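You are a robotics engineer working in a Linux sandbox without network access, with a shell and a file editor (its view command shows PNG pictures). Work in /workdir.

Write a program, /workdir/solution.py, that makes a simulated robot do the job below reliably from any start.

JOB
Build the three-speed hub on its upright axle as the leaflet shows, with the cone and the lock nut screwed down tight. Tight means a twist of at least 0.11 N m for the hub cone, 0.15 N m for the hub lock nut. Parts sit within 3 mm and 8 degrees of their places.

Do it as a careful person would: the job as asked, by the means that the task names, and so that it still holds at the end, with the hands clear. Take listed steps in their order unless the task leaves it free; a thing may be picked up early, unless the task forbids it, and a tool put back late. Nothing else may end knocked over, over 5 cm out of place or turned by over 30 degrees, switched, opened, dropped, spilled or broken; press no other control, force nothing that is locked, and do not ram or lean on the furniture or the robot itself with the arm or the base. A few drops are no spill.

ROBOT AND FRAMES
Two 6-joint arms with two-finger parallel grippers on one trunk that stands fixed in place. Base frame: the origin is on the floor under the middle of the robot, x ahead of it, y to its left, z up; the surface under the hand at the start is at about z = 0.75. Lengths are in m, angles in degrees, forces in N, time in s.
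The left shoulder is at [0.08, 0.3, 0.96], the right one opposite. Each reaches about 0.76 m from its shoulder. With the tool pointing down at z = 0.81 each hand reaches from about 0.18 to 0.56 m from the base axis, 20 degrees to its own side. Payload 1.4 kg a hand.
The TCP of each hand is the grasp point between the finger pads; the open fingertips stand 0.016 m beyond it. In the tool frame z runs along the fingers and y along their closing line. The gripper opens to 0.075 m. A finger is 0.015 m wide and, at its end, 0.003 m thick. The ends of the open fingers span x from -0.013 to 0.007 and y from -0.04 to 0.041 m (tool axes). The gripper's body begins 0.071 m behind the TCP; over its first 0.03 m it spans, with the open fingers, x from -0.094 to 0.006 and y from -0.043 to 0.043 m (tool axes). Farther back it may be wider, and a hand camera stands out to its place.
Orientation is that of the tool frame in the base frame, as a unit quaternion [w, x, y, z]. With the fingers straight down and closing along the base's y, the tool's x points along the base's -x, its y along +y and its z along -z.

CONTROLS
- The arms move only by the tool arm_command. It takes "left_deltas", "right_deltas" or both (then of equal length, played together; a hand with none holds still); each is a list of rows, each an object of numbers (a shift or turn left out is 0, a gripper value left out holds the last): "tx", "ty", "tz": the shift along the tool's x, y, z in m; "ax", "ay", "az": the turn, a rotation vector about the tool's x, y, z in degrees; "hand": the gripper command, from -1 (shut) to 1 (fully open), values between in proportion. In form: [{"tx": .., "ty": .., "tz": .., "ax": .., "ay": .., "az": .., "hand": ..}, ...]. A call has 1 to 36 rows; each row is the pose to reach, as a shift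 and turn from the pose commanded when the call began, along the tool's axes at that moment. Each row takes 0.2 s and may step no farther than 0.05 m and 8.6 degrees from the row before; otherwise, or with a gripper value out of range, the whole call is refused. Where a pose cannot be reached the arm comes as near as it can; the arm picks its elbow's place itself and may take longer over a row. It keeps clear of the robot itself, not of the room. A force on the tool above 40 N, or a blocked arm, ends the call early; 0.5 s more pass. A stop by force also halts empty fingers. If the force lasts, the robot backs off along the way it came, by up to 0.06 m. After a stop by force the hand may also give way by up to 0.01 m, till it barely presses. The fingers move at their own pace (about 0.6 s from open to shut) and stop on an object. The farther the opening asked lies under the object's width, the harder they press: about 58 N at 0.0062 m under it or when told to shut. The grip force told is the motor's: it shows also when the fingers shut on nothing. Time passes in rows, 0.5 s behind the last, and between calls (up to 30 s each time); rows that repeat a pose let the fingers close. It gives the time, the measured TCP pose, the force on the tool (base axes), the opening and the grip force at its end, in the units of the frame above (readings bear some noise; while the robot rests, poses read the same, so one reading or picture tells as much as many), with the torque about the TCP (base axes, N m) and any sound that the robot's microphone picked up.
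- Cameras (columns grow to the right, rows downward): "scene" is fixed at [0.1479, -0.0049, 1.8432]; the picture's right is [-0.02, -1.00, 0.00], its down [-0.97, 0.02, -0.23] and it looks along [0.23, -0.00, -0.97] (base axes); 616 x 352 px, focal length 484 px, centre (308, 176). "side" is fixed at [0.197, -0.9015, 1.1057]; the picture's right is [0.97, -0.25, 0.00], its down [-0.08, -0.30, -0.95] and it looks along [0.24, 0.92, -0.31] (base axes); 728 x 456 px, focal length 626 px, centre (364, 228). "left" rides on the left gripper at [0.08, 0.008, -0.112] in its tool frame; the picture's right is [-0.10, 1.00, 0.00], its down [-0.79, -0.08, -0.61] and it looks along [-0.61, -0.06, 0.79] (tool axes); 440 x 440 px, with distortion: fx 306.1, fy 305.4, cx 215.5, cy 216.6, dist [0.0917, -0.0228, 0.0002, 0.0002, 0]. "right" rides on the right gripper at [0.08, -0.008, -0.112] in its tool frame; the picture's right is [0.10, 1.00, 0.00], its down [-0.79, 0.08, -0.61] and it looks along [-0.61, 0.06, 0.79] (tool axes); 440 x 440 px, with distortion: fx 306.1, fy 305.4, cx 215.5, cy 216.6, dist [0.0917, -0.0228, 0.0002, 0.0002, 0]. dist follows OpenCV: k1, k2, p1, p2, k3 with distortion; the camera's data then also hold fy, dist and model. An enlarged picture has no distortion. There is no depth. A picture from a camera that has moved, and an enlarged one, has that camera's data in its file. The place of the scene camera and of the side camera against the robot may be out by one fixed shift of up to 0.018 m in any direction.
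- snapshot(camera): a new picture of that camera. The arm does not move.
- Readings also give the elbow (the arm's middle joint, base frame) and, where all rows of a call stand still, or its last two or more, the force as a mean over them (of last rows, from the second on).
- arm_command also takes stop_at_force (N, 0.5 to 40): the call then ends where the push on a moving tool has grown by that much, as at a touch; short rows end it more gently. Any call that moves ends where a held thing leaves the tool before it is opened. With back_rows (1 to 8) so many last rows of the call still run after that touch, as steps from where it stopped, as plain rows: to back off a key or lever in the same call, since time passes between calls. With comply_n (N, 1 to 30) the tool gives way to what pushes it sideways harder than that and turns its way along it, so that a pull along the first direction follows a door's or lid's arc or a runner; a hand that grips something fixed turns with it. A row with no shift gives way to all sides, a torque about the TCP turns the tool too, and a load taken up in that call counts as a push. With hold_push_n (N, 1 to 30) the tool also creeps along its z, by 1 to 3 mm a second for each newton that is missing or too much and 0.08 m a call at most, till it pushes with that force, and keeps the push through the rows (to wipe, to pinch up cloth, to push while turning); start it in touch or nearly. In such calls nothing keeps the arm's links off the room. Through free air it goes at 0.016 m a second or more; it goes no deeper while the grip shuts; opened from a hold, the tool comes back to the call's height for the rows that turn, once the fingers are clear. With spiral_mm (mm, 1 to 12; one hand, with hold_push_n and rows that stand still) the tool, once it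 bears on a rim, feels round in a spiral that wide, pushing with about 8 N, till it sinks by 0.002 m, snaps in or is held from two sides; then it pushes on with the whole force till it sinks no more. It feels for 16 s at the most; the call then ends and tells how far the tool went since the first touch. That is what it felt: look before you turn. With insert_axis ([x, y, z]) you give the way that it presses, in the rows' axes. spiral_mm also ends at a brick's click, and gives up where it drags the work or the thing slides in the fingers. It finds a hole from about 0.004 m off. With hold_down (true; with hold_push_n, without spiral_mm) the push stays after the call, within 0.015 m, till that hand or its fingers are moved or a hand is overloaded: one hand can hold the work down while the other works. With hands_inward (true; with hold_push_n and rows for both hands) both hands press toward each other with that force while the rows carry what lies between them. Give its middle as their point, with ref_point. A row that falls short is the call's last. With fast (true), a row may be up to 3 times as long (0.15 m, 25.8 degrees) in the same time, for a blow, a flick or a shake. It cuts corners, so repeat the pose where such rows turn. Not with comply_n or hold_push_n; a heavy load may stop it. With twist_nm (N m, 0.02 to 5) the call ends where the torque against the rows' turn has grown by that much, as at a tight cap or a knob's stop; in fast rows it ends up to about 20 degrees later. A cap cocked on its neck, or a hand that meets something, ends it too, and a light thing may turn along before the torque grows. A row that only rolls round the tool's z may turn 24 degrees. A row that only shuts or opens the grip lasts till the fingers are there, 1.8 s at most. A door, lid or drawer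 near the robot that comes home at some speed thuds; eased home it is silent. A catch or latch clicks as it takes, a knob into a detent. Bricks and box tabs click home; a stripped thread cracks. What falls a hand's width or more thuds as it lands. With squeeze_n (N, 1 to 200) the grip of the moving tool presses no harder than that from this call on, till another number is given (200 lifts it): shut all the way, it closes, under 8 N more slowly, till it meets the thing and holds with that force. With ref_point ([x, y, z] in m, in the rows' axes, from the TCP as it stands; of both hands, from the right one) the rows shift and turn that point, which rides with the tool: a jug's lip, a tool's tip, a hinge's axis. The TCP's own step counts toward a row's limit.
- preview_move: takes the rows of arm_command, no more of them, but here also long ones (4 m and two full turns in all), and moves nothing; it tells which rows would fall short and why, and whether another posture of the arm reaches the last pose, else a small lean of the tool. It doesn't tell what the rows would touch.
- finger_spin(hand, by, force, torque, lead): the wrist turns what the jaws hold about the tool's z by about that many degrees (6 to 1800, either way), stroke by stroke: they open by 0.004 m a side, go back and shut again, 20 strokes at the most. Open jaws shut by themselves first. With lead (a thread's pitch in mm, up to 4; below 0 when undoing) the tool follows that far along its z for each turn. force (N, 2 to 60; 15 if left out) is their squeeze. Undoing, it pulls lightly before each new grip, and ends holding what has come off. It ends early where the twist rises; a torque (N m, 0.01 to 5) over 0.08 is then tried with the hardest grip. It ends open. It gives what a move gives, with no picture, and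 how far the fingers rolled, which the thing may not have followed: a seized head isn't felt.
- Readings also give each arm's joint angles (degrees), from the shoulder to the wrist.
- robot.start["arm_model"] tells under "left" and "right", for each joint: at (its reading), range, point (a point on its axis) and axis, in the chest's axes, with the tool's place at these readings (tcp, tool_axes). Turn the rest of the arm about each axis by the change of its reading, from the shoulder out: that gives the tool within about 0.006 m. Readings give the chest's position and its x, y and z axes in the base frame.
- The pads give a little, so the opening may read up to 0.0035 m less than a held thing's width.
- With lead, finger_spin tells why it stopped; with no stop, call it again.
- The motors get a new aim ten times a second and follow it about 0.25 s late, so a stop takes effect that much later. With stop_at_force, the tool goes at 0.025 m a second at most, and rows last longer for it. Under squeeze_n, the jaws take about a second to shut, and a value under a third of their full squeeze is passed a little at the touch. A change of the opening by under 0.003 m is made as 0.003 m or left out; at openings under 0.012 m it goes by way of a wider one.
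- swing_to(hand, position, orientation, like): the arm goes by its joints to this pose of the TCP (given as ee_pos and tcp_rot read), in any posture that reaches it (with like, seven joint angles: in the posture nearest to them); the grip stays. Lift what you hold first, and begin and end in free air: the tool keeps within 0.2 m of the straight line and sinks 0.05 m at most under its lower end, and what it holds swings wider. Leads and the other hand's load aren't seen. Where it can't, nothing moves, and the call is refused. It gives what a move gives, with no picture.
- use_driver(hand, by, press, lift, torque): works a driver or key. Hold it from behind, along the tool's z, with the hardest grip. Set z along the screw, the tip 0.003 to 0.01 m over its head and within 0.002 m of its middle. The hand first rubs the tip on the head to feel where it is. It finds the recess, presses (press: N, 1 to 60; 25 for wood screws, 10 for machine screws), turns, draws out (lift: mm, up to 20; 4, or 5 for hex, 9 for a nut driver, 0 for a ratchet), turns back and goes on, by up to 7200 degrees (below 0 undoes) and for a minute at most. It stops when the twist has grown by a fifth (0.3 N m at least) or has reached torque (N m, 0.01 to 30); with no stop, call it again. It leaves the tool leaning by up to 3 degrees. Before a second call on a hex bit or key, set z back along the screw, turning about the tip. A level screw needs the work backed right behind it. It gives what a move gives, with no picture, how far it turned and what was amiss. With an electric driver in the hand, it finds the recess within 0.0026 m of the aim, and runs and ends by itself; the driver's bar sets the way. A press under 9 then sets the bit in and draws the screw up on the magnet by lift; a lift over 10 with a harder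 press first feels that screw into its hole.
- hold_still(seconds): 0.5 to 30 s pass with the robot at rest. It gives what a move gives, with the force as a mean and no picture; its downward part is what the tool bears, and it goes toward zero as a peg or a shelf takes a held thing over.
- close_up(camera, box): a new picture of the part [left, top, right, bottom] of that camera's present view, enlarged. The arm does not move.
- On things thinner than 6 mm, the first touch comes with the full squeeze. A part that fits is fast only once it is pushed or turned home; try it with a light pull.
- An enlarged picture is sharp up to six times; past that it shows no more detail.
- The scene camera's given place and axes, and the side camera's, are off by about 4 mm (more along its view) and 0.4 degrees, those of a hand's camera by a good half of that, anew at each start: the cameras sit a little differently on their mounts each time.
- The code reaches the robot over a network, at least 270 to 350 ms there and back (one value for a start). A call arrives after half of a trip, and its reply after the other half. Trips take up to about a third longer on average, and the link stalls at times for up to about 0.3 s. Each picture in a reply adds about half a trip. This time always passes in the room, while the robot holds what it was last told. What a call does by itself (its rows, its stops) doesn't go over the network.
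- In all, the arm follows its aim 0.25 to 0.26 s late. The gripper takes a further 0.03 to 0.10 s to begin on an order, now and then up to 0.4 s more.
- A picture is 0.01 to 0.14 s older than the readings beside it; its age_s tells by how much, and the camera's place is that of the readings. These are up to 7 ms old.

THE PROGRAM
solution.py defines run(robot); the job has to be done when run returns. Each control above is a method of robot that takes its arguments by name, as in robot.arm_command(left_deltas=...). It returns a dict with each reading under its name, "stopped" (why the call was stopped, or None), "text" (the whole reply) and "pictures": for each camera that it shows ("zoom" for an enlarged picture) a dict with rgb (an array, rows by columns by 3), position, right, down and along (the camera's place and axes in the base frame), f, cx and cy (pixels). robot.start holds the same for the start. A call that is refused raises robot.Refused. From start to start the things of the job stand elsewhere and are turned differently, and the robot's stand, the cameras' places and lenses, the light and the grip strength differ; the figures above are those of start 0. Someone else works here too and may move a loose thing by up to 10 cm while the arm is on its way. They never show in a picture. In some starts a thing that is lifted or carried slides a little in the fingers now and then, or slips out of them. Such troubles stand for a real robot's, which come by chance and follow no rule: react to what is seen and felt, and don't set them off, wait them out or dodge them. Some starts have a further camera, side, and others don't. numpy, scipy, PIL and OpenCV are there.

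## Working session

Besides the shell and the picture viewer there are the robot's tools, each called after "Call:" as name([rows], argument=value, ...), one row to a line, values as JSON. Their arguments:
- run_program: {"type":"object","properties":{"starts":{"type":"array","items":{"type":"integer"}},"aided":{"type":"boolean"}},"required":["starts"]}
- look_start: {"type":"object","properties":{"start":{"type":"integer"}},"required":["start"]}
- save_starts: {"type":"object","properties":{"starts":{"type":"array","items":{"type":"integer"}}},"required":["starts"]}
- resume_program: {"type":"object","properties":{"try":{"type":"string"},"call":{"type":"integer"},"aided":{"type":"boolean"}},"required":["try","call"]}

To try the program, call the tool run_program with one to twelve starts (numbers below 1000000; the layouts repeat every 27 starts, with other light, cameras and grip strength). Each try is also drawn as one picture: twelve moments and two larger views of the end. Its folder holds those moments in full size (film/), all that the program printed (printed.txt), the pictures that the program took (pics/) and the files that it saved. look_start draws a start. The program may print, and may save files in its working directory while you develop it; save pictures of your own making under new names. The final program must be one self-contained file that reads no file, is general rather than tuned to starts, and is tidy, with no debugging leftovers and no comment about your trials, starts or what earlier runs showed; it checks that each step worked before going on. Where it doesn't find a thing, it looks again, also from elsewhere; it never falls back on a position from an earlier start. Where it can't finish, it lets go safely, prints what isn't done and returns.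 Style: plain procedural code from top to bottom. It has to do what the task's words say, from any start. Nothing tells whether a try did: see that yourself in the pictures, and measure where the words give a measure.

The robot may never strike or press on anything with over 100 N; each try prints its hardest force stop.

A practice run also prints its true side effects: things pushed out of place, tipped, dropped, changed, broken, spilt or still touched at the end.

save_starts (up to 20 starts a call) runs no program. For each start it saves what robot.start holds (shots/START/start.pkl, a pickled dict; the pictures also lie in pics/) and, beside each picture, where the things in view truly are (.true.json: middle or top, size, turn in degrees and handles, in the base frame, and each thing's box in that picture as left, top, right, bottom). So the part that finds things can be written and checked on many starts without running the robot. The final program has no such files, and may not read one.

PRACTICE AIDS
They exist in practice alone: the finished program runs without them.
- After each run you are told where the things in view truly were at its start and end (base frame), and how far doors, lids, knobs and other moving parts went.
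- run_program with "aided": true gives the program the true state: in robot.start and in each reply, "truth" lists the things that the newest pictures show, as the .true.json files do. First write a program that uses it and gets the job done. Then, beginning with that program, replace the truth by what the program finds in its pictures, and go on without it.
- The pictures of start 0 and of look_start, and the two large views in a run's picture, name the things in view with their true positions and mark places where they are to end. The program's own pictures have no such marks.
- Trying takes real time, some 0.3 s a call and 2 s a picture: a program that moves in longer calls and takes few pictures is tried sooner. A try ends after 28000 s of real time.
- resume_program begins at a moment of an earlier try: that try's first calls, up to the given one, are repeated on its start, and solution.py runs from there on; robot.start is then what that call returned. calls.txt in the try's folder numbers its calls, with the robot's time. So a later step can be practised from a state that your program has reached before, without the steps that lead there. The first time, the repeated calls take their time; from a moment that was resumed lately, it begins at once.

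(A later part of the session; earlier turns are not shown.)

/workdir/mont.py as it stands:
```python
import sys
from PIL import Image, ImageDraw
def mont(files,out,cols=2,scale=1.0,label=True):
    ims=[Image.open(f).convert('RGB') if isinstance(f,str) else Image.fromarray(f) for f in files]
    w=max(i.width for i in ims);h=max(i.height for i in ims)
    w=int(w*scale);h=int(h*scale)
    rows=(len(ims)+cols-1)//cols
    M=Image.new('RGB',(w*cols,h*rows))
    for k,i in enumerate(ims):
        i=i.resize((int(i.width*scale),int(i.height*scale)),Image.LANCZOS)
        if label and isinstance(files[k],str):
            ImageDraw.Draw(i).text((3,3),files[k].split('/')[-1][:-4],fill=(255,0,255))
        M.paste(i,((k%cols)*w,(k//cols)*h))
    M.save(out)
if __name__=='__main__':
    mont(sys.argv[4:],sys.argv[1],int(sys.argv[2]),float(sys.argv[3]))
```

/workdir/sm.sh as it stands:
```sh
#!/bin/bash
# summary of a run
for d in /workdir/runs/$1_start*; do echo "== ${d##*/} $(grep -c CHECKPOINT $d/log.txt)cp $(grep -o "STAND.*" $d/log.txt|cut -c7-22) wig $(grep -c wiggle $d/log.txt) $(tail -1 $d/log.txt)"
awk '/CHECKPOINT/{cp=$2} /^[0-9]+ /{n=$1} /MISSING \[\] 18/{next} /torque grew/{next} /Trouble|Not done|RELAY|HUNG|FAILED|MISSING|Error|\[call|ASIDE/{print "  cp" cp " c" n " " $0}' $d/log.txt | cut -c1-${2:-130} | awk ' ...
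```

Call:
run_program(starts=[22,23,24,25,26,0,11,13,14,15,16,18])

```text
start 22: the program ran to its end; ended at 2216 s after 1438 calls; force stops 0; side effects: none; picture: runs/032_start22/film.png
truly, at the start (base frame, m): large hub ball cage middle [0.43, -0.136, 0.753], turned 38.0 degrees; sprocket driver middle [0.306, 0.203, 0.762], turned 38.0 degrees; brass ball ring middle [0.458, 0.25, 0.756], turned -106.0 degrees; red clutch spring middle [0.375, -0.137, 0.754], turned 144.0 degrees; sliding clutch middle [0.505, -0.057, 0.754], turned 61.0 degrees; planet carrier middle [0.343, 0.364, 0.764], turned -44.0 degrees; toothed gear ring middle [0.54, -0.348, 0.771], turned 29.0 degrees; pawl plate middle [0.395, 0.155, 0.759], turned 165.0 degrees; hub shell middle [0.561, -0.447, 0.792], turned 52.0 degrees; small hub ball cage middle [0.519, -0.199, 0.753], turned -120.0 degrees; green axle spacer middle [0.472, -0.372, 0.754], turned 133.0 degrees; planet gear middle [0.505, -0.106, 0.756], turned 180.0 degrees; planet gear middle [0.241, 0.046, 0.756], turned -52.0 degrees; planet gear middle [0.429, 0.1, 0.756], turned -96.0 degrees; blue pawl middle [0.277, -0.001, 0.755], turned 4.0 degrees; hub cone middle [0.443, -0.256, 0.755], turned 23.0 degrees
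truly, at the end (base frame, m): large hub ball cage middle [0.445, -0.055, 0.782], turned -18.0 degrees; sprocket driver middle [0.445, -0.055, 0.793], turned 70.0 degrees; brass ball ring middle [0.445, -0.055, 0.795], turned -119.0 degrees; red clutch spring middle [0.445, -0.055, 0.81], turned 136.0 degrees; sliding clutch middle [0.445, -0.055, 0.819], turned -161.0 degrees; planet carrier middle [0.445, -0.055, 0.836], turned -27.0 degrees; pawl plate middle [0.445, -0.055, 0.851], turned -28.0 degrees; hub shell middle [0.445, -0.055, 0.835], turned 86.0 degrees; small hub ball cage middle [0.445, -0.055, 0.876], turned -118.0 degrees; green axle spacer middle [0.446, -0.055, 0.895], turned 154.0 degrees; planet gear middle [0.451, -0.042, 0.837], turned 29.0 degrees; planet gear middle [0.43, -0.056, 0.837], turned 36.0 degrees; planet gear middle [0.453, -0.067, 0.837], turned -26.0 degrees; blue pawl middle [0.428, -0.053, 0.855], turned 150.0 degrees; hub cone middle [0.445, -0.055, 0.886], turned 27.0 degrees; hub lock nut middle [0.445, -0.055, 0.903], turned 88.0 degrees

start 23: the program ran to its end; ended at 2536 s after 1612 calls; force stops 0; side effects: none; picture: runs/032_start23/film.png
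truly, at the start (base frame, m): large hub ball cage middle [0.622, 0.083, 0.753], turned 122.0 degrees; sprocket driver middle [0.662, 0.405, 0.762], turned 2.0 degrees; brass ball ring middle [0.546, 0.45, 0.756], turned 117.0 degrees; red clutch spring middle [0.548, -0.007, 0.754], turned -47.0 degrees; sliding clutch middle [0.367, 0.234, 0.754], turned 107.0 degrees; planet carrier middle [0.386, 0.305, 0.764], turned -134.0 degrees; toothed gear ring middle [0.454, 0.207, 0.771], turned -76.0 degrees; pawl plate middle [0.399, 0.002, 0.759], turned -141.0 degrees; hub shell middle [0.527, -0.276, 0.792], turned 7.0 degrees; small hub ball cage middle [0.61, -0.077, 0.753], turned -65.0 degrees; green axle spacer middle [0.448, -0.079, 0.754], turned 22.0 degrees; planet gear middle [0.452, 0.304, 0.756], turned -30.0 degrees; planet gear middle [0.451, 0.123, 0.756], turned -116.0 degrees; hub cone middle [0.591, 0.132, 0.755], turned 108.0 degrees; hub lock nut middle [0.378, -0.179, 0.754], turned 43.0 degrees; stabiliser nut middle [0.095, -0.47, 0.754], turned 180.0 degrees
truly, at the end (base frame, m): large hub ball cage middle [0.495, 0.095, 0.782], turned 138.0 degrees; sprocket driver middle [0.495, 0.095, 0.793], turned -28.0 degrees; brass ball ring middle [0.494, 0.095, 0.795], turned 84.0 degrees; red clutch spring middle [0.495, 0.095, 0.81], turned -33.0 degrees; sliding clutch middle [0.495, 0.095, 0.819], turned 131.0 degrees; planet carrier middle [0.495, 0.095, 0.836], turned -145.0 degrees; toothed gear ring middle [0.494, 0.095, 0.822], turned -82.0 degrees; pawl plate middle [0.495, 0.095, 0.851], turned -25.0 degrees; hub shell middle [0.495, 0.095, 0.835], turned 42.0 degrees; small hub ball cage middle [0.495, 0.095, 0.876], turned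 -52.0 degrees; green axle spacer middle [0.495, 0.094, 0.895], turned 56.0 degrees; planet gear middle [0.503, 0.083, 0.837], turned 13.0 degrees; hub cone middle [0.495, 0.095, 0.886], turned 142.0 degrees; hub lock nut middle [0.495, 0.095, 0.903], turned 56.0 degrees; stabiliser nut middle [0.095, -0.47, 0.754], turned 180.0 degrees; pink stabiliser wheel middle [0.11, -0.59, 0.766], turned 180.0 degrees

start 24: the program ran to its end; ended at 2552 s after 1678 calls; force stops 0; side effects: none; picture: runs/032_start24/film.png
truly, at the start (base frame, m): large hub ball cage middle [0.511, 0.121, 0.753], turned 101.0 degrees; sprocket driver middle [0.433, 0.319, 0.762], turned -176.0 degrees; brass ball ring middle [0.501, 0.416, 0.756], turned -12.0 degrees; red clutch spring middle [0.314, 0.116, 0.754], turned 154.0 degrees; sliding clutch middle [0.295, 0.356, 0.754], turned -32.0 degrees; planet carrier middle [0.428, 0.06, 0.764], turned 156.0 degrees; toothed gear ring middle [0.483, -0.288, 0.771], turned -52.0 degrees; pawl plate middle [0.602, 0.085, 0.759], turned 91.0 degrees; hub shell middle [0.669, -0.277, 0.792], turned 64.0 degrees; small hub ball cage middle [0.354, -0.019, 0.753], turned -115.0 degrees; green axle spacer middle [0.506, -0.057, 0.754], turned -100.0 degrees; planet gear middle [0.367, 0.279, 0.756], turned -80.0 degrees; planet gear middle [0.596, 0.18, 0.756], turned -136.0 degrees; planet gear middle [0.573, 0.326, 0.756], turned -120.0 degrees; blue pawl middle [0.54, 0.062, 0.755], turned 155.0 degrees; blue pawl middle [0.372, 0.035, 0.755], turned 170.0 degrees
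truly, at the end (base frame, m): large hub ball cage middle [0.495, 0.045, 0.782], turned 66.0 degrees; sprocket driver middle [0.495, 0.045, 0.793], turned 161.0 degrees; brass ball ring middle [0.495, 0.046, 0.795], turned -53.0 degrees; red clutch spring middle [0.495, 0.045, 0.81], turned 124.0 degrees; sliding clutch middle [0.495, 0.045, 0.819], turned -141.0 degrees; planet carrier middle [0.495, 0.045, 0.836], turned -145.0 degrees; toothed gear ring middle [0.495, 0.045, 0.822], turned -23.0 degrees; pawl plate middle [0.495, 0.044, 0.851], turned -26.0 degrees; hub shell middle [0.495, 0.045, 0.835], turned 94.0 degrees; small hub ball cage middle [0.495, 0.045, 0.876], turned -85.0 degrees; green axle spacer middle [0.495, 0.045, 0.895], turned -103.0 degrees; planet gear middle [0.481, 0.043, 0.837], turned -66.0 degrees; planet gear middle [0.501, 0.058, 0.837], turned 124.0 degrees; planet gear middle [0.503, 0.033, 0.837], turned 4.0 degrees; blue pawl middle [0.479, 0.046, 0.855], turned 152.0 degrees; blue pawl middle [0.511, 0.042, 0.855], turned -28.0 degrees

start 25: the program ran to its end; ended at 2988 s after 1924 calls; force stops 0; side effects: none; picture: runs/032_start25/film.png
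truly, at the start (base frame, m): large hub ball cage middle [0.359, -0.037, 0.753], turned -5.0 degrees; sprocket driver middle [0.663, 0.341, 0.762], turned 62.0 degrees; brass ball ring middle [0.464, 0.321, 0.756], turned 3.0 degrees; red clutch spring middle [0.36, 0.224, 0.754], turned 28.0 degrees; sliding clutch middle [0.491, -0.063, 0.754], turned -88.0 degrees; planet carrier middle [0.493, 0.097, 0.764], turned 178.0 degrees; toothed gear ring middle [0.511, -0.173, 0.771], turned 29.0 degrees; pawl plate middle [0.619, -0.008, 0.759], turned 54.0 degrees; hub shell middle [0.504, -0.336, 0.792], turned -54.0 degrees; small hub ball cage middle [0.576, -0.198, 0.753], turned 159.0 degrees; green axle spacer middle [0.487, 0.022, 0.754], turned 75.0 degrees; planet gear middle [0.694, 0.121, 0.756], turned -159.0 degrees; planet gear middle [0.361, 0.052, 0.756], turned -135.0 degrees; planet gear middle [0.388, 0.018, 0.756], turned -67.0 degrees; blue pawl middle [0.391, -0.201, 0.755], turned 90.0 degrees; blue pawl middle [0.397, -0.228, 0.755], turned 106.0 degrees
truly, at the end (base frame, m): large hub ball cage middle [0.545, -0.005, 0.782], turned -23.0 degrees; sprocket driver middle [0.545, -0.005, 0.793], turned 35.0 degrees; brass ball ring middle [0.545, -0.005, 0.795], turned -11.0 degrees; red clutch spring middle [0.545, -0.005, 0.81], turned 17.0 degrees; sliding clutch middle [0.545, -0.005, 0.819], turned -105.0 degrees; planet carrier middle [0.545, -0.005, 0.836], turned -154.0 degrees; toothed gear ring middle [0.545, -0.005, 0.822], turned 49.0 degrees; pawl plate middle [0.546, -0.005, 0.851], turned -154.0 degrees; hub shell middle [0.545, -0.005, 0.835], turned -12.0 degrees; small hub ball cage middle [0.545, -0.005, 0.876],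 turned 173.0 degrees; green axle spacer middle [0.544, -0.005, 0.895], turned 61.0 degrees; planet gear middle [0.553, 0.007, 0.837], turned 96.0 degrees; planet gear middle [0.531, -0.005, 0.837], turned -106.0 degrees; planet gear middle [0.552, -0.018, 0.837], turned 0.0 degrees; blue pawl middle [0.534, -0.017, 0.855], turned -155.0 degrees; blue pawl middle [0.557, 0.006, 0.855], turned 27.0 degrees

start 26: the program ran to its end; ended at 2401 s after 1501 calls; force stops 0; side effects: none; picture: runs/032_start26/film.png
truly, at the start (base frame, m): large hub ball cage middle [0.317, 0.11, 0.753], turned 28.0 degrees; sprocket driver middle [0.564, 0.336, 0.762], turned 45.0 degrees; brass ball ring middle [0.373, 0.208, 0.756], turned -10.0 degrees; red clutch spring middle [0.538, 0.121, 0.754], turned -157.0 degrees; sliding clutch middle [0.53, -0.082, 0.754], turned 31.0 degrees; planet carrier middle [0.409, -0.092, 0.764], turned 105.0 degrees; toothed gear ring middle [0.347, -0.183, 0.771], turned -138.0 degrees; pawl plate middle [0.44, 0.086, 0.759], turned 128.0 degrees; hub shell middle [0.552, -0.397, 0.792], turned -34.0 degrees; small hub ball cage middle [0.529, -0.169, 0.753], turned 120.0 degrees; green axle spacer middle [0.731, -0.271, 0.754], turned -27.0 degrees; planet gear middle [0.601, -0.14, 0.756], turned 31.0 degrees; planet gear middle [0.355, 0.268, 0.756], turned -51.0 degrees; planet gear middle [0.5, 0.071, 0.756], turned -22.0 degrees; blue pawl middle [0.428, -0.209, 0.755], turned 17.0 degrees; hub cone middle [0.531, -0.283, 0.755], turned 113.0 degrees
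truly, at the end (base frame, m): large hub ball cage middle [0.495, -0.005, 0.782], turned -9.0 degrees; sprocket driver middle [0.495, -0.005, 0.793], turned 18.0 degrees; brass ball ring middle [0.495, -0.005, 0.795], turned -15.0 degrees; red clutch spring middle [0.495, -0.005, 0.81], turned -158.0 degrees; sliding clutch middle [0.495, -0.005, 0.819], turned 44.0 degrees; planet carrier middle [0.495, -0.005, 0.836], turned 83.0 degrees; toothed gear ring middle [0.495, -0.005, 0.822], turned -133.0 degrees; pawl plate middle [0.495, -0.005, 0.851], turned -37.0 degrees; hub shell middle [0.495, -0.005, 0.835], turned 2.0 degrees; small hub ball cage middle [0.495, -0.005, 0.876], turned 122.0 degrees; green axle spacer middle [0.495, -0.005, 0.895], turned 40.0 degrees; planet gear middle [0.48, -0.003, 0.837], turned 7.0 degrees; planet gear middle [0.503, 0.007, 0.837], turned -156.0 degrees; planet gear middle [0.5, -0.018, 0.837], turned 155.0 degrees; blue pawl middle [0.479, 0.0, 0.855], turned 142.0 degrees; hub cone middle [0.495, -0.005, 0.886], turned 138.0 degrees

start 0: the program ran to its end; ended at 2022 s after 1339 calls; force stops 0; side effects: none; picture: runs/032_start0/film.png
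truly, at the start (base frame, m): large hub ball cage middle [0.436, -0.236, 0.753], turned 66.0 degrees; sprocket driver middle [0.301, 0.285, 0.762], turned -131.0 degrees; brass ball ring middle [0.556, 0.297, 0.756], turned 57.0 degrees; red clutch spring middle [0.268, 0.03, 0.754], turned 122.0 degrees; sliding clutch middle [0.412, 0.287, 0.754], turned 44.0 degrees; planet carrier middle [0.233, -0.069, 0.764], turned 62.0 degrees; toothed gear ring middle [0.235, -0.295, 0.771], turned -39.0 degrees; pawl plate middle [0.338, -0.043, 0.759], turned -170.0 degrees; hub shell middle [0.467, -0.361, 0.792], turned -130.0 degrees; small hub ball cage middle [0.38, -0.239, 0.753], turned 103.0 degrees; green axle spacer middle [0.386, -0.397, 0.754], turned 79.0 degrees; planet gear middle [0.323, 0.028, 0.756], turned 55.0 degrees; planet gear middle [0.461, -0.018, 0.756], turned 50.0 degrees; planet gear middle [0.501, 0.117, 0.756], turned 83.0 degrees; blue pawl middle [0.289, -0.393, 0.755], turned 96.0 degrees; blue pawl middle [0.289, -0.09, 0.755], turned 168.0 degrees
truly, at the end (base frame, m): large hub ball cage middle [0.395, -0.055, 0.782], turned 50.0 degrees; sprocket driver middle [0.395, -0.055, 0.793], turned 150.0 degrees; brass ball ring middle [0.395, -0.055, 0.795], turned 60.0 degrees; red clutch spring middle [0.395, -0.055, 0.81], turned 177.0 degrees; sliding clutch middle [0.395, -0.055, 0.819], turned 27.0 degrees; planet carrier middle [0.395, -0.055, 0.836], turned 86.0 degrees; toothed gear ring middle [0.395, -0.055, 0.822], turned -133.0 degrees; pawl plate middle [0.394, -0.055, 0.851], turned -33.0 degrees; hub shell middle [0.395, -0.055, 0.835], turned -113.0 degrees; small hub ball cage middle [0.395, -0.055, 0.876],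 turned 100.0 degrees; green axle spacer middle [0.396, -0.055, 0.895], turned 100.0 degrees; planet gear middle [0.38, -0.054, 0.837], turned -8.0 degrees; planet gear middle [0.401, -0.068, 0.837], turned -139.0 degrees; planet gear middle [0.403, -0.043, 0.837], turned -23.0 degrees; blue pawl middle [0.41, -0.059, 0.855], turned -32.0 degrees; blue pawl middle [0.378, -0.05, 0.855], turned 145.0 degrees

start 11: the program ran to its end; ended at 2176 s after 1411 calls; force stops 0; side effects: none; picture: runs/032_start11/film.png
truly, at the start (base frame, m): large hub ball cage middle [0.463, -0.236, 0.753], turned 37.0 degrees; sprocket driver middle [0.401, -0.052, 0.762], turned -86.0 degrees; brass ball ring middle [0.619, 0.203, 0.756], turned -27.0 degrees; sliding clutch middle [0.401, 0.078, 0.754], turned -118.0 degrees; planet carrier middle [0.34, 0.183, 0.764], turned -55.0 degrees; toothed gear ring middle [0.533, -0.295, 0.771], turned 1.0 degrees; pawl plate middle [0.452, 0.21, 0.759], turned -24.0 degrees; hub shell middle [0.491, -0.393, 0.792], turned 167.0 degrees; small hub ball cage middle [0.354, -0.314, 0.753], turned 150.0 degrees; green axle spacer middle [0.591, 0.049, 0.754], turned -141.0 degrees; planet gear middle [0.337, -0.238, 0.756], turned 172.0 degrees; planet gear middle [0.375, 0.306, 0.756], turned -27.0 degrees; planet gear middle [0.46, 0.296, 0.756], turned -134.0 degrees; blue pawl middle [0.458, -0.089, 0.755], turned -100.0 degrees; blue pawl middle [0.54, 0.056, 0.755], turned -88.0 degrees; hub cone middle [0.287, -0.055, 0.755], turned -170.0 degrees
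truly, at the end (base frame, m): large hub ball cage middle [0.495, -0.005, 0.782], turned 50.0 degrees; sprocket driver middle [0.495, -0.005, 0.793], turned -108.0 degrees; brass ball ring middle [0.495, -0.005, 0.795], turned -59.0 degrees; sliding clutch middle [0.495, -0.005, 0.819], turned -133.0 degrees; planet carrier middle [0.495, -0.005, 0.836], turned -39.0 degrees; toothed gear ring middle [0.495, -0.005, 0.822], turned 25.0 degrees; pawl plate middle [0.495, -0.005, 0.851], turned -161.0 degrees; hub shell middle [0.495, -0.005, 0.835], turned -159.0 degrees; small hub ball cage middle [0.495, -0.005, 0.876], turned 174.0 degrees; green axle spacer middle [0.495, -0.005, 0.895], turned -136.0 degrees; blue pawl middle [0.482, -0.015, 0.855], turned -162.0 degrees; hub cone middle [0.495, -0.005, 0.886], turned 155.0 degrees; hub lock nut middle [0.495, -0.005, 0.903], turned -19.0 degrees; stabiliser nut middle [0.095, -0.57, 0.754], turned 180.0 degrees

start 13: the program ran to its end; ended at 2464 s after 1623 calls; force stops 0; side effects: none; picture: runs/032_start13/film.png
truly, at the start (base frame, m): large hub ball cage middle [0.28, 0.127, 0.753], turned 50.0 degrees; sprocket driver middle [0.473, 0.281, 0.762], turned 93.0 degrees; brass ball ring middle [0.628, 0.334, 0.756], turned -153.0 degrees; red clutch spring middle [0.414, 0.104, 0.754], turned 58.0 degrees; sliding clutch middle [0.352, 0.288, 0.754], turned -142.0 degrees; planet carrier middle [0.557, 0.127, 0.764], turned 84.0 degrees; toothed gear ring middle [0.438, -0.195, 0.771], turned -10.0 degrees; pawl plate middle [0.3, -0.005, 0.759], turned 135.0 degrees; hub shell middle [0.272, -0.138, 0.792], turned 94.0 degrees; small hub ball cage middle [0.556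, 0.04, 0.753], turned 53.0 degrees; green axle spacer middle [0.426, -0.083, 0.754], turned 11.0 degrees; planet gear middle [0.504, 0.033, 0.756], turned -8.0 degrees; planet gear middle [0.46, -0.137, 0.756], turned -144.0 degrees; planet gear middle [0.423, 0.063, 0.756], turned -78.0 degrees; blue pawl middle [0.35, 0.107, 0.755], turned -41.0 degrees; blue pawl middle [0.338, -0.134, 0.755], turned 94.0 degrees
truly, at the end (base frame, m): large hub ball cage middle [0.445, -0.005, 0.782], turned -3.0 degrees; sprocket driver middle [0.445, -0.005, 0.793], turned 87.0 degrees; brass ball ring middle [0.445, -0.005, 0.795], turned -170.0 degrees; red clutch spring middle [0.445, -0.005, 0.81], turned 75.0 degrees; sliding clutch middle [0.445, -0.005, 0.819], turned -156.0 degrees; planet carrier middle [0.445, -0.005, 0.836], turned 130.0 degrees; toothed gear ring middle [0.445, -0.005, 0.822], turned -4.0 degrees; pawl plate middle [0.445, -0.005, 0.851], turned 11.0 degrees; hub shell middle [0.445, -0.005, 0.835], turned 71.0 degrees; small hub ball cage middle [0.445, -0.005, 0.876], turned 66.0 degrees; green axle spacer middle [0.445, -0.005, 0.895], turned -58.0 degrees; planet gear middle [0.442, 0.009, 0.837], turned -51.0 degrees; planet gear middle [0.433, -0.014, 0.837], turned -61.0 degrees; planet gear middle [0.458, -0.011, 0.837], turned 162.0 degrees; blue pawl middle [0.43, -0.013, 0.855], turned -171.0 degrees; blue pawl middle [0.459, 0.003, 0.855], turned 13.0 degrees

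start 14: the program ran to its end; ended at 2334 s after 1498 calls; force stops 0; side effects: none; picture: runs/032_start14/film.png
truly, at the start (base frame, m): large hub ball cage middle [0.584, 0.028, 0.753], turned -162.0 degrees; sprocket driver middle [0.533, 0.26, 0.762], turned 148.0 degrees; brass ball ring middle [0.541, 0.157, 0.756], turned 127.0 degrees; red clutch spring middle [0.393, 0.12, 0.754], turned -100.0 degrees; sliding clutch middle [0.433, 0.231, 0.754], turned 8.0 degrees; planet carrier middle [0.494, 0.388, 0.764], turned -142.0 degrees; toothed gear ring middle [0.362, -0.157, 0.771], turned -145.0 degrees; pawl plate middle [0.511, -0.186, 0.759], turned 121.0 degrees; hub shell middle [0.695, -0.235, 0.792], turned -102.0 degrees; small hub ball cage middle [0.608, -0.234, 0.753], turned -164.0 degrees; green axle spacer middle [0.546, -0.024, 0.754], turned -176.0 degrees; planet gear middle [0.432, 0.385, 0.756], turned -160.0 degrees; planet gear middle [0.273, -0.005, 0.756], turned 23.0 degrees; planet gear middle [0.381, 0.163, 0.756], turned 2.0 degrees; blue pawl middle [0.466, -0.066, 0.755], turned 30.0 degrees; blue pawl middle [0.383, -0.091, 0.755], turned 100.0 degrees
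truly, at the end (base frame, m): large hub ball cage middle [0.495, 0.045, 0.782], turned -156.0 degrees; sprocket driver middle [0.495, 0.045, 0.793], turned 135.0 degrees; brass ball ring middle [0.495, 0.045, 0.795], turned 126.0 degrees; red clutch spring middle [0.495, 0.045, 0.81], turned -90.0 degrees; sliding clutch middle [0.495, 0.045, 0.819], turned 36.0 degrees; toothed gear ring middle [0.494, 0.045, 0.822], turned -147.0 degrees; pawl plate middle [0.495, 0.045, 0.851], turned -26.0 degrees; hub shell middle [0.495, 0.045, 0.835], turned -81.0 degrees; small hub ball cage middle [0.495, 0.045, 0.876], turned -145.0 degrees; green axle spacer middle [0.496, 0.045, 0.895], turned 170.0 degrees; planet gear middle [0.502, 0.033, 0.837], turned -147.0 degrees; planet gear middle [0.481, 0.045, 0.837], turned 29.0 degrees; blue pawl middle [0.479, 0.047, 0.855], turned 153.0 degrees; blue pawl middle [0.511, 0.043, 0.855], turned -27.0 degrees; hub cone middle [0.495, 0.045, 0.886], turned 132.0 degrees; hub lock nut middle [0.495, 0.045, 0.903], turned 173.0 degrees

start 15: the program ran to its end; ended at 2096 s after 1363 calls; force stops 0; side effects: none; picture: runs/032_start15/film.png
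truly, at the start (base frame, m): large hub ball cage middle [0.401, 0.252, 0.753], turned 78.0 degrees; sprocket driver middle [0.525, 0.262, 0.762], turned -45.0 degrees; brass ball ring middle [0.482, 0.412, 0.756], turned -78.0 degrees; red clutch spring middle [0.557, -0.055, 0.754], turned -97.0 degrees; sliding clutch middle [0.441, 0.189, 0.754], turned 161.0 degrees; planet carrier middle [0.26, 0.028, 0.764], turned -176.0 degrees; toothed gear ring middle [0.435, -0.161, 0.771], turned -44.0 degrees; pawl plate middle [0.417, -0.236, 0.759], turned -72.0 degrees; hub shell middle [0.262, -0.071, 0.792], turned 85.0 degrees; small hub ball cage middle [0.494, 0.141, 0.753], turned 75.0 degrees; green axle spacer middle [0.314, 0.073, 0.754], turned 107.0 degrees; planet gear middle [0.348, -0.089, 0.756], turned 98.0 degrees; planet gear middle [0.294, 0.272, 0.756], turned 112.0 degrees; planet gear middle [0.389, 0.136, 0.756], turned -5.0 degrees; blue pawl middle [0.497, -0.236, 0.755], turned -5.0 degrees; blue pawl middle [0.568, 0.046, 0.755], turned 31.0 degrees
truly, at the end (base frame, m): large hub ball cage middle [0.445, 0.045, 0.782], turned 74.0 degrees; sprocket driver middle [0.445, 0.045, 0.793], turned -58.0 degrees; brass ball ring middle [0.445, 0.045, 0.795], turned -102.0 degrees; sliding clutch middle [0.445, 0.045, 0.819], turned -161.0 degrees; planet carrier middle [0.445, 0.045, 0.836], turned -79.0 degrees; toothed gear ring middle [0.445, 0.045, 0.822], turned -43.0 degrees; pawl plate middle [0.444, 0.044, 0.851], turned 161.0 degrees; hub shell middle [0.445, 0.045, 0.835], turned 129.0 degrees; small hub ball cage middle [0.466, 0.049, 0.876], turned 93.0 degrees; green axle spacer middle [0.314, 0.073, 0.754], turned 107.0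 degrees; planet gear middle [0.459, 0.047, 0.837], turned -147.0 degrees; planet gear middle [0.435, 0.056, 0.837], turned 125.0 degrees; planet gear middle [0.44, 0.031, 0.837], turned 10.0 degrees; blue pawl middle [0.428, 0.044, 0.855], turned 160.0 degrees; hub cone middle [0.659, -0.344, 0.755], turned 129.0 degrees; hub lock nut middle [0.612, -0.26, 0.754], turned -39.0 degrees

start 16: the program ran to its end; ended at 2342 s after 1489 calls; force stops 0; side effects: none; picture: runs/032_start16/film.png
truly, at the start (base frame, m): large hub ball cage middle [0.478, 0.412, 0.753], turned -156.0 degrees; sprocket driver middle [0.615, 0.176, 0.762], turned -51.0 degrees; brass ball ring middle [0.575, 0.348, 0.756], turned 111.0 degrees; red clutch spring middle [0.403, -0.107, 0.754], turned 5.0 degrees; sliding clutch middle [0.535, 0.158, 0.754], turned 160.0 degrees; planet carrier middle [0.591, -0.119, 0.764], turned -124.0 degrees; toothed gear ring middle [0.555, -0.013, 0.771], turned -69.0 degrees; pawl plate middle [0.626, -0.306, 0.759], turned 175.0 degrees; hub shell middle [0.348, -0.185, 0.792], turned -6.0 degrees; small hub ball cage middle [0.584, -0.232, 0.753], turned 138.0 degrees; green axle spacer middle [0.291, 0.018, 0.754], turned 156.0 degrees; planet gear middle [0.342, 0.005, 0.756], turned 156.0 degrees; planet gear middle [0.423, 0.123, 0.756], turned -80.0 degrees; planet gear middle [0.402, 0.324, 0.756], turned -153.0 degrees; blue pawl middle [0.538, -0.262, 0.755], turned 169.0 degrees; hub cone middle [0.385, 0.156, 0.755], turned -172.0 degrees
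truly, at the end (base frame, m): large hub ball cage middle [0.495, 0.045, 0.782], turned 161.0 degrees; sprocket driver middle [0.495, 0.045, 0.793], turned -54.0 degrees; brass ball ring middle [0.495, 0.045, 0.795], turned 102.0 degrees; red clutch spring middle [0.494, 0.045, 0.81], turned 36.0 degrees; sliding clutch middle [0.495, 0.045, 0.819], turned -165.0 degrees; planet carrier middle [0.495, 0.045, 0.836], turned -97.0 degrees; toothed gear ring middle [0.495, 0.045, 0.822], turned -78.0 degrees; pawl plate middle [0.495, 0.044, 0.851], turned 23.0 degrees; hub shell middle [0.495, 0.045, 0.835], turned 4.0 degrees; small hub ball cage middle [0.495, 0.045, 0.876], turned 158.0 degrees; green axle spacer middle [0.495, 0.045, 0.895], turned -160.0 degrees; planet gear middle [0.487, 0.033, 0.837], turned 178.0 degrees; planet gear middle [0.51, 0.043, 0.837], turned 91.0 degrees; blue pawl middle [0.507, 0.055, 0.855], turned 21.0 degrees; hub cone middle [0.495, 0.045, 0.886], turned -166.0 degrees; hub lock nut middle [0.495, 0.045, 0.903], turned 0.0 degrees

start 18: the program ran to its end; ended at 2534 s after 1545 calls; force stops 0; side effects: none; picture: runs/032_start18/film.png
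truly, at the start (base frame, m): large hub ball cage middle [0.608, 0.103, 0.753], turned 44.0 degrees; sprocket driver middle [0.575, 0.323, 0.762], turned -20.0 degrees; brass ball ring middle [0.463, 0.412, 0.756], turned -146.0 degrees; red clutch spring middle [0.344, 0.193, 0.754], turned -179.0 degrees; sliding clutch middle [0.494, 0.241, 0.754], turned 46.0 degrees; planet carrier middle [0.685, 0.387, 0.764], turned 128.0 degrees; toothed gear ring middle [0.409, 0.137, 0.771], turned 145.0 degrees; pawl plate middle [0.387, 0.275, 0.759], turned -159.0 degrees; hub shell middle [0.433, -0.222, 0.792], turned 77.0 degrees; small hub ball cage middle [0.525, -0.029, 0.753], turned 9.0 degrees; green axle spacer middle [0.599, -0.21, 0.754], turned 161.0 degrees; planet gear middle [0.618, 0.253, 0.756], turned -144.0 degrees; planet gear middle [0.448, 0.077, 0.756], turned 84.0 degrees; blue pawl middle [0.563, -0.051, 0.755], turned -60.0 degrees; blue pawl middle [0.435, -0.06, 0.755], turned -65.0 degrees; hub cone middle [0.526, 0.167, 0.755], turned -84.0 degrees
truly, at the end (base frame, m): large hub ball cage middle [0.495, 0.095, 0.782], turned 11.0 degrees; sprocket driver middle [0.495, 0.095, 0.793], turned -38.0 degrees; brass ball ring middle [0.495, 0.095, 0.795], turned 179.0 degrees; red clutch spring middle [0.495, 0.095, 0.81], turned -164.0 degrees; sliding clutch middle [0.495, 0.095, 0.819], turned 41.0 degrees; planet carrier middle [0.495, 0.095, 0.836], turned 24.0 degrees; toothed gear ring middle [0.495, 0.095, 0.822], turned 151.0 degrees; pawl plate middle [0.495, 0.096, 0.851], turned 24.0 degrees; hub shell middle [0.495, 0.095, 0.835], turned 102.0 degrees; small hub ball cage middle [0.495, 0.095, 0.876], turned 25.0 degrees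; green axle spacer middle [0.495, 0.095, 0.895], turned -177.0 degrees; planet gear middle [0.486, 0.084, 0.837], turned -85.0 degrees; planet gear middle [0.509, 0.094, 0.837], turned -105.0 degrees; planet gear middle [0.489, 0.109, 0.837], turned 35.0 degrees; blue pawl middle [0.483, 0.085, 0.855], turned -156.0 degrees; blue pawl middle [0.507, 0.106, 0.855], turned 24.0 degrees
```

```bash
cd /workdir; sed -i 's/Trouble|Not done|RELAY/Trouble|Not done|RESCUE|RELAY/' sm.sh; ./sm.sh 032 120 18
```

```text
== 032_start0 19cp [393.44 -51.34] wig 4 calls 1339 wall 1787 in calls 1578 cpu 120
  cp12 c812 812 1057 RELAY blue pawl right 20 180 4.0 [383.68 92.34] inf
== 032_start11 19cp [496.89 -7.54] wig 3 calls 1411 wall 1950 in calls 1726 cpu 136
  cp2 c245 Trouble: the brass ball ring is not where it lay.
  cp12 c844 844 1171 RELAY blue pawl left 30 270 2.5 [374.98 -6.19] inf
== 032_start13 19cp [450.87 -8.42] wig 14 calls 1623 wall 2432 in calls 2200 cpu 148
  cp10 c861 Trouble: the pawl plate can't be lined up.
  cp11 c974 974 1370 RELAY blue pawl right -20 180 4.0 [338.65 16.6] inf
  cp12 c1063 1063 1492 RELAY blue pawl left 20 270 4.0 [334.98 10.24] inf
  cp12 c1110    [call 1111 arm_command] stopped=stopped in row 2 (right hand): the held thing left the tool; the command
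== 032_start14 19cp [489.06 42.54] wig 3 calls 1498 wall 2156 in calls 1935 cpu 130
  cp0 c185 Trouble: the large ball cage can't be lined up.
  cp12 c877 877 1233 RELAY blue pawl right 20 270 4.0 [365.02 63.89] inf
== 032_start15 15cp [448. 33.81] wig 16 calls 1363 wall 1803 in calls 1577 cpu 137
  cp10 c654 Trouble: the pawl plate is not where it lay.
  cp11 c711 711 1022 RELAY blue pawl left 35 180 4.0 [385.02 -104.84] inf
  cp12 c799 799 1160 RELAY blue pawl right 20 270 4.0 [385.2 -106.19] inf
  cp14 c1096 Trouble: the small ball cage is not on the hub.
  cp14 c1279 Trouble: no small ball cage is to be seen.
     x11
  cp14 c1361 Not done: small ball cage, hub cone, green spacer, lock nut.
== 032_start16 19cp [500.05 61.18] wig 8 calls 1489 wall 2137 in calls 1917 cpu 133
  cp12 c885 885 1270 RELAY blue pawl left 50 270 4.0 [294.8 121.18] inf
== 032_start18 19cp [489.19 106.98] wig 9 calls 1545 wall 2396 in calls 2163 cpu 141
  cp0 c110 110 158 RESCUE lock nut left 10 300 2.5 5.4
  cp0 c110 Trouble: the left arm has no clear way.
  cp0 c113 113 168 RESCUE lock nut left 10 300 2.5 5.4
  cp0 c113 Trouble: the left arm has no clear way.
  cp0 c114 114 172 RESCUE lock nut left -10 60 2.5 5.4
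  cp0 c124    [call 125 arm_command] stopped=None ['left hand out of reach, approached as far as the arm can: row 17 (ro
  cp0 c166 Trouble: the large ball cage does not sit right in the fingers.
  cp12 c922 922 1396 RELAY blue pawl right 30 0 4.0 [397.4 -68.52] inf
== 032_start22 19cp [440.81 -57.63] wig 1 calls 1438 wall 2060 in calls 1846 cpu 124
  cp0 c106 106 146 RESCUE sliding clutch right 10 270 4.0 0
  cp0 c117 Trouble: the right arm has no clear way.
  cp12 c897 897 1240 RELAY blue pawl left 20 180 4.0 [345.02 43.72] inf
== 032_start23 19cp [483.04 97.15] wig 32 calls 1612 wall 2382 in calls 2147 cpu 142
  cp12 c811 811 1156 RELAY blue pawl right 40 270 2.5 [385.02 -1.51] inf
  cp17 c1412 Trouble: the lock nut does not go on.
== 032_start24 19cp [492.69 48.26] wig 4 calls 1678 wall 2313 in calls 2069 cpu 154
  cp0 c118 118 156 RESCUE blue pawl left -10 180 4.0 5.4
  cp0 c151 Trouble: the large ball cage is not where it lay.
  cp0 c232 Trouble: the large ball cage can't be lined up.
  cp0 c272 Trouble: the large ball cage does not sit right in the fingers.
  cp17 c1630 Trouble: the left arm refused a move: row 1 steps farther than a row can; nothing moved.
== 032_start25 19cp [546.45 -14.12] wig 44 calls 1924 wall 3655 in calls 3403 cpu 159
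  cp0 c113 113 153 RESCUE pawl plate right 50 10 4.0 0
== 032_start26 19cp [491.89 1.89] wig 6 calls 1501 wall 2184 in calls 1965 cpu 132
  cp4 c363 363 516 RELAY sliding clutch right 10 0 4.0 [360. 1.89] inf
  cp4 c363 Trouble: the right arm has no clear way.
  cp4 c368 368 529 RELAY sliding clutch right 10 0 4.0 [340. 21.89] inf
  cp4 c386 Trouble: the right arm has no clear way.
  cp12 c913 913 1315 RELAY blue pawl right 20 270 4.0 [385.02 0.55] inf
  cp12 c956    [call 957 arm_command] stopped=stopped in row 2 (right hand): the held thing left the tool; the commanded
  cp16 c1258 1258 1907 RELAY green spacer right 50 0 4.0 [360. 1.89] 6.51
```

```bash
cd /workdir; awk '/CHECKPOINT 14/{f=1} f' runs/032_start15/log.txt | head -34 | cut -c1-260
```

```text
CHECKPOINT 14 call 975 t 1428.1
975 1428 WAY small ball cage left 30 340 4.0 -14.46 1.71
978 1437 look left small ball cage 0.68 [1.43 -0.76 -1.08 0.04 -0.1 0.]
979 1439 steer [4.1 0.1 -7.6] [-0.5 -0.8 0.9] [-0.5 -0.8 0.9 0.2 -0.2 0.2]
983 1444 steer [-2.7 -0.8 -1.3] [-1.6 0.3 -0.6] [-1. 0.6 0.2] [-1.2 0.3 -0.2 0.4 0.4 0.2]
984 1444 look left small ball cage 0.67 [-0.82 -1.58 -0. 0.11 -0.06 0.]
986 1446 steer [-2. -1.3 -0.2] [-1.7 -0.9 -0.] [0.4 -0.7 0.2] [0.4 -0.7 0.2 -0.3 0.4 0.2]
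987 1446 look left small ball cage 0.67 [-0.41 -0.73 0.15 0.07 -0.03 0.]
988 1448 steer [-0.1 -1.4 0.3] [0.6 -0. -0.2] [0.6 -0. -0.2 -0.4 0.2 0.2]
989 1448 look left small ball cage 0.66 [0.22 0.07 -0.14 0.06 -0.02 -0.]
990 1450 width 20.6 50.3
992 1452 hand left small ball cage 0.56 [-0.33 0.19 0.61 0.1 -0.05 -0.]
994 1458 hand left small ball cage 0.6 [-0.18 -0.03 0.03 -0.11 0.37 0.]
996 1458 measure [0. 0. -0. -0. -0. -0. 0.7 0.1 -0.1 -0.8 0.5 -0.6] [0.61 0.49 0.57 0.8]
996 1458 line up [-1.25 -0.88 -15.98 0.39 -0.11 -0.]
999 1466 steer [0.2 -0.7 0.3] [-0.1 1.1 -0.3] [0.4 -0.1 0.2] [0.4 -0.1 0.2 0.3 -0.3 -0.]
1001 1466 measure [0.1 -0. -0.1 -0.3 -1.1 -0. -0.9 -1.4 1.3 -0.7 0.6 -0.2] [0.62 0.6 0.56 0.82]
1001 1466 line up [1.99 1.48 -1.18 0.56 0.75 0.]
1003 1472 steer [-0.6 -0.9 -0.] [-0.1 -0.5 0.7] [-0.1 -0.5 0.7 -0. 0.4 0.1]
1005 1472 measure [-0.1 0. 0. -0. 0. 0. -1.4 -2.3 1.5 -0.6 0.7 -0.3] [0.61 0.41 0.57 0.81]
1005 1472 line up [0.36 0.43 0.43 -0. 0.35 0.]
1009 1478 lower 155.9 [0.3 -0.4 162.8 2.] [1.9 -1. 162.6 3.5] [1.7 -1.3 162.7 3.8] [1.7 -1.3 162.3 1.3]
1010 1481 wiggle 3.0 163.01 [-0.4, 1.0, 1.7]
1011 1484 wiggle 4.5 162.59 [-0.6, 1.6, 3.5]
1012 1487 wiggle 6.0 162.56 [2.4, -1.6, 4.6]
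1013 1490 wiggle 7.5 162.51 [3.4, -2.2, 3.7]
1015 1492 hand left small ball cage 0.61 [-0.22 0.03 0.07 0.19 1.92 -0.]
1017 1492 measure [-0. 0. 0. -0. -0. -0. -1.3 -2.1 1.3 -1. 0.5 -0.5] [0.61 0.4 0.6 0.79]
1017 1492 line up [4.97 -0.92 -4.27 -0.59 -1.96 0.01]
1019 1499 steer [-1.3 -0.3 -3.8] [-0.3 -0.1 0.1] [-0.3 -0.1 0.1 0.6 -0. 0.2]
1021 1499 measure [0.1 -0. -0. 0. -0. -0. -1.9 -2.7 2.1 -0.5 0.3 -0.3] [0.61 0.34 0.54 0.82]
1021 1499 line up [0.23 0.74 -0.63 0.59 -0.02 -0.]
1024 1507 steer [1. 0.5 -0.1] [-0.5 0.5 -1.7] [0.3 0.4 -0.5] [0.3 0.4 -0.5 -0.1 0.2 0.]
1026 1507 measure [-0.1 0. 0. 0. 0. -0. -1.8 -3. 2.3 -0.6 0.4 -0.3] [0.61 0.34 0.5 0.82]
```

```bash
cd /workdir; awk '/CHECKPOINT 14/{f=1} f' runs/032_start15/log.txt | sed -n 35,75p | cut -c1-230; python3 mont.py m.png 2 0.7 runs/032_start15/n0996_measure.jpg runs/032_start15/n1005_measure.jpg runs/032_start15/n1026_measure.jpg runs/032_start15/n1017_measure.jpg
```

```text
1026 1507 line up [0.26 0.58 -0.73 -0.11 0.22 -0.]
1030 1512 lower 155.9 [0.6 -0.3 163.2 1.2] [1.9 -1.5 163.2 4.9] [1.8 -1.7 163.3 5.8] [2.2 -1.4 163.1 6.4]
1031 1515 wiggle 3.0 163.01 [0.8, -0.4, 4.3]
1032 1518 wiggle 4.5 163.05 [1.4, -2.0, 4.1]
1033 1522 wiggle 6.0 163.36 [7.7, -4.5, 3.1]
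1034 1525 wiggle 7.5 163.23 [2.3, -1.8, 5.5]
1036 1526 hand left small ball cage 0.6 [-0.34 0.07 0.09 0.38 2.86 0.]
1038 1526 measure [0.1 -0. -0. -0. -0. -0. -2.5 -3.6 1.8 -0.9 0.4 -0.7] [0.61 0.33 0.56 0.8]
1038 1526 line up [4.71 -2.31 -3.95 -0.92 -2.9 0.03]
1042 1538 steer [-1. 0.5 -3.5] [0.9 0.4 0.2] [1.2 -0.1 0.6] [0.1 0. -0.1] [0.1 0. -0.1 0.3 0. 0.3]
1044 1538 measure [0. -0. 0. -0.1 -0. 0. -3.2 -4.2 2.9 -1.2 1. -0.3] [0.62 0.36 0.52 0.84]
1044 1538 line up [0.77 0.71 -1.18 0.39 0.05 0.]
1046 1543 steer [-0. 0.2 -1.6] [-0.1 0.2 -0.1] [-0.1 0.2 -0.1 0.4 0.1 -0.1]
1048 1543 measure [-0. 0. 0. 0.1 -0. -0. -3.3 -4.4 3.3 -1.2 1. -0.4] [0.61 0.35 0.54 0.82]
1048 1543 line up [-0.04 0.54 -0.46 0.37 0.08 0.]
1052 1549 lower 155.9 [2.1 -0.9 164.3 2.9] [2.6 -1.5 164.5 4.4] [2.3 -1.6 164.6 3.9] [2.4 -1.7 164.5 4.9]
1053 1552 wiggle 3.0 164.46 [1.0, -1.1, 4.6]
1054 1555 wiggle 4.5 164.27 [-0.3, -0.8, 4.2]
1055 1558 wiggle 6.0 164.2 [2.7, -1.3, 3.4]
1056 1562 wiggle 7.5 164.48 [5.1, -4.1, 3.1]
1058 1563 hand left small ball cage 0.6 [-0.45 0.13 0.16 0.65 3.04 -0.]
1060 1563 measure [0. -0. -0. 0. -0. -0. -3.4 -5.2 2.8 -1.4 0.9 -0.7] [0.6 0.31 0.58 0.81]
1060 1563 line up [6.03 -2.84 -1.08 -0.87 -3.09 0.03]
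1063 1572 steer [-0.6 1.3 -7.9] [-1.3 0.2 0.] [0.4 -0. -0.6] [0.4 -0. -0.6 0.1 0. 0.1]
1065 1572 measure [-0.1 -0. 0. -0.1 0.2 -0. -3.5 -4.8 3.4 -1.2 1. -0.4] [0.6 0.35 0.59 0.81]
1065 1572 line up [0.68 -0.4 -1.17 0.12 -0.21 -0.]
1066 1576 steer [0.5 0.1 -0.4] [0.5 0.1 -0.4 0.1 -0.1 -0.1]
1068 1576 measure [0.1 -0. -0. -0. 0.1 -0. -5.5 -4.1 4.3 -1.1 1.1 -0.3] [0.6 0.35 0.37 0.84]
1068 1576 line up [2.43 -0.67 -1.22 0.07 -0.15 -0.]
1072 1586 steer [-0.4 -0.1 -1.3] [-0.8 0.2 -1.3] [-1.2 0.1 -1.6] [-1.2 1.2 -1.6] [-1.2 1.2 -1.6 0.7 0.8 -0.1]
1074 1586 measure [-0.1 0. 0. 0.1 0.3 -0. -8.1 -3. 3.7 -1.4 0.9 -0.7] [0.61 0.41 0.35 0.83]
1074 1586 line up [1.28 0.4 -1.16 0.64 0.47 0.]
1076 1592 steer [1.5 -0.2 -0.7] [-0.1 0.5 -0.7] [-0.1 0.5 -0.7 -0.1 -0.2 0.]
1078 1592 measure [0.1 -0. -0. -0. 0.1 0. -8.4 -2.8 2.2 -1.3 0.9 -0.7] [0.61 0.4 0.21 0.83]
1078 1592 line up [0.08 0.24 0.9 -0.05 -0.25 0.]
1080 1595 lower 155.9 [1.8 -0.7 163. 4.3] [3.6 -2.1 162.9 5.6]
1081 1598 wiggle 3.0 163.14 [1.4, -1.8, 4.2]
1082 1602 wiggle 4.5 163.01 [4.0, -1.6, 5.6]
1083 1604 wiggle 6.0 151.33 [3.8, -1.9, 0.8]
1083 1604 lower 155.9
1086 1608 lower 129.33 [-0. -0.9 146.4 1.6] [0. -0.8 138.6 2.9] [0.2 -0.9 128.9 -0.2]
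```

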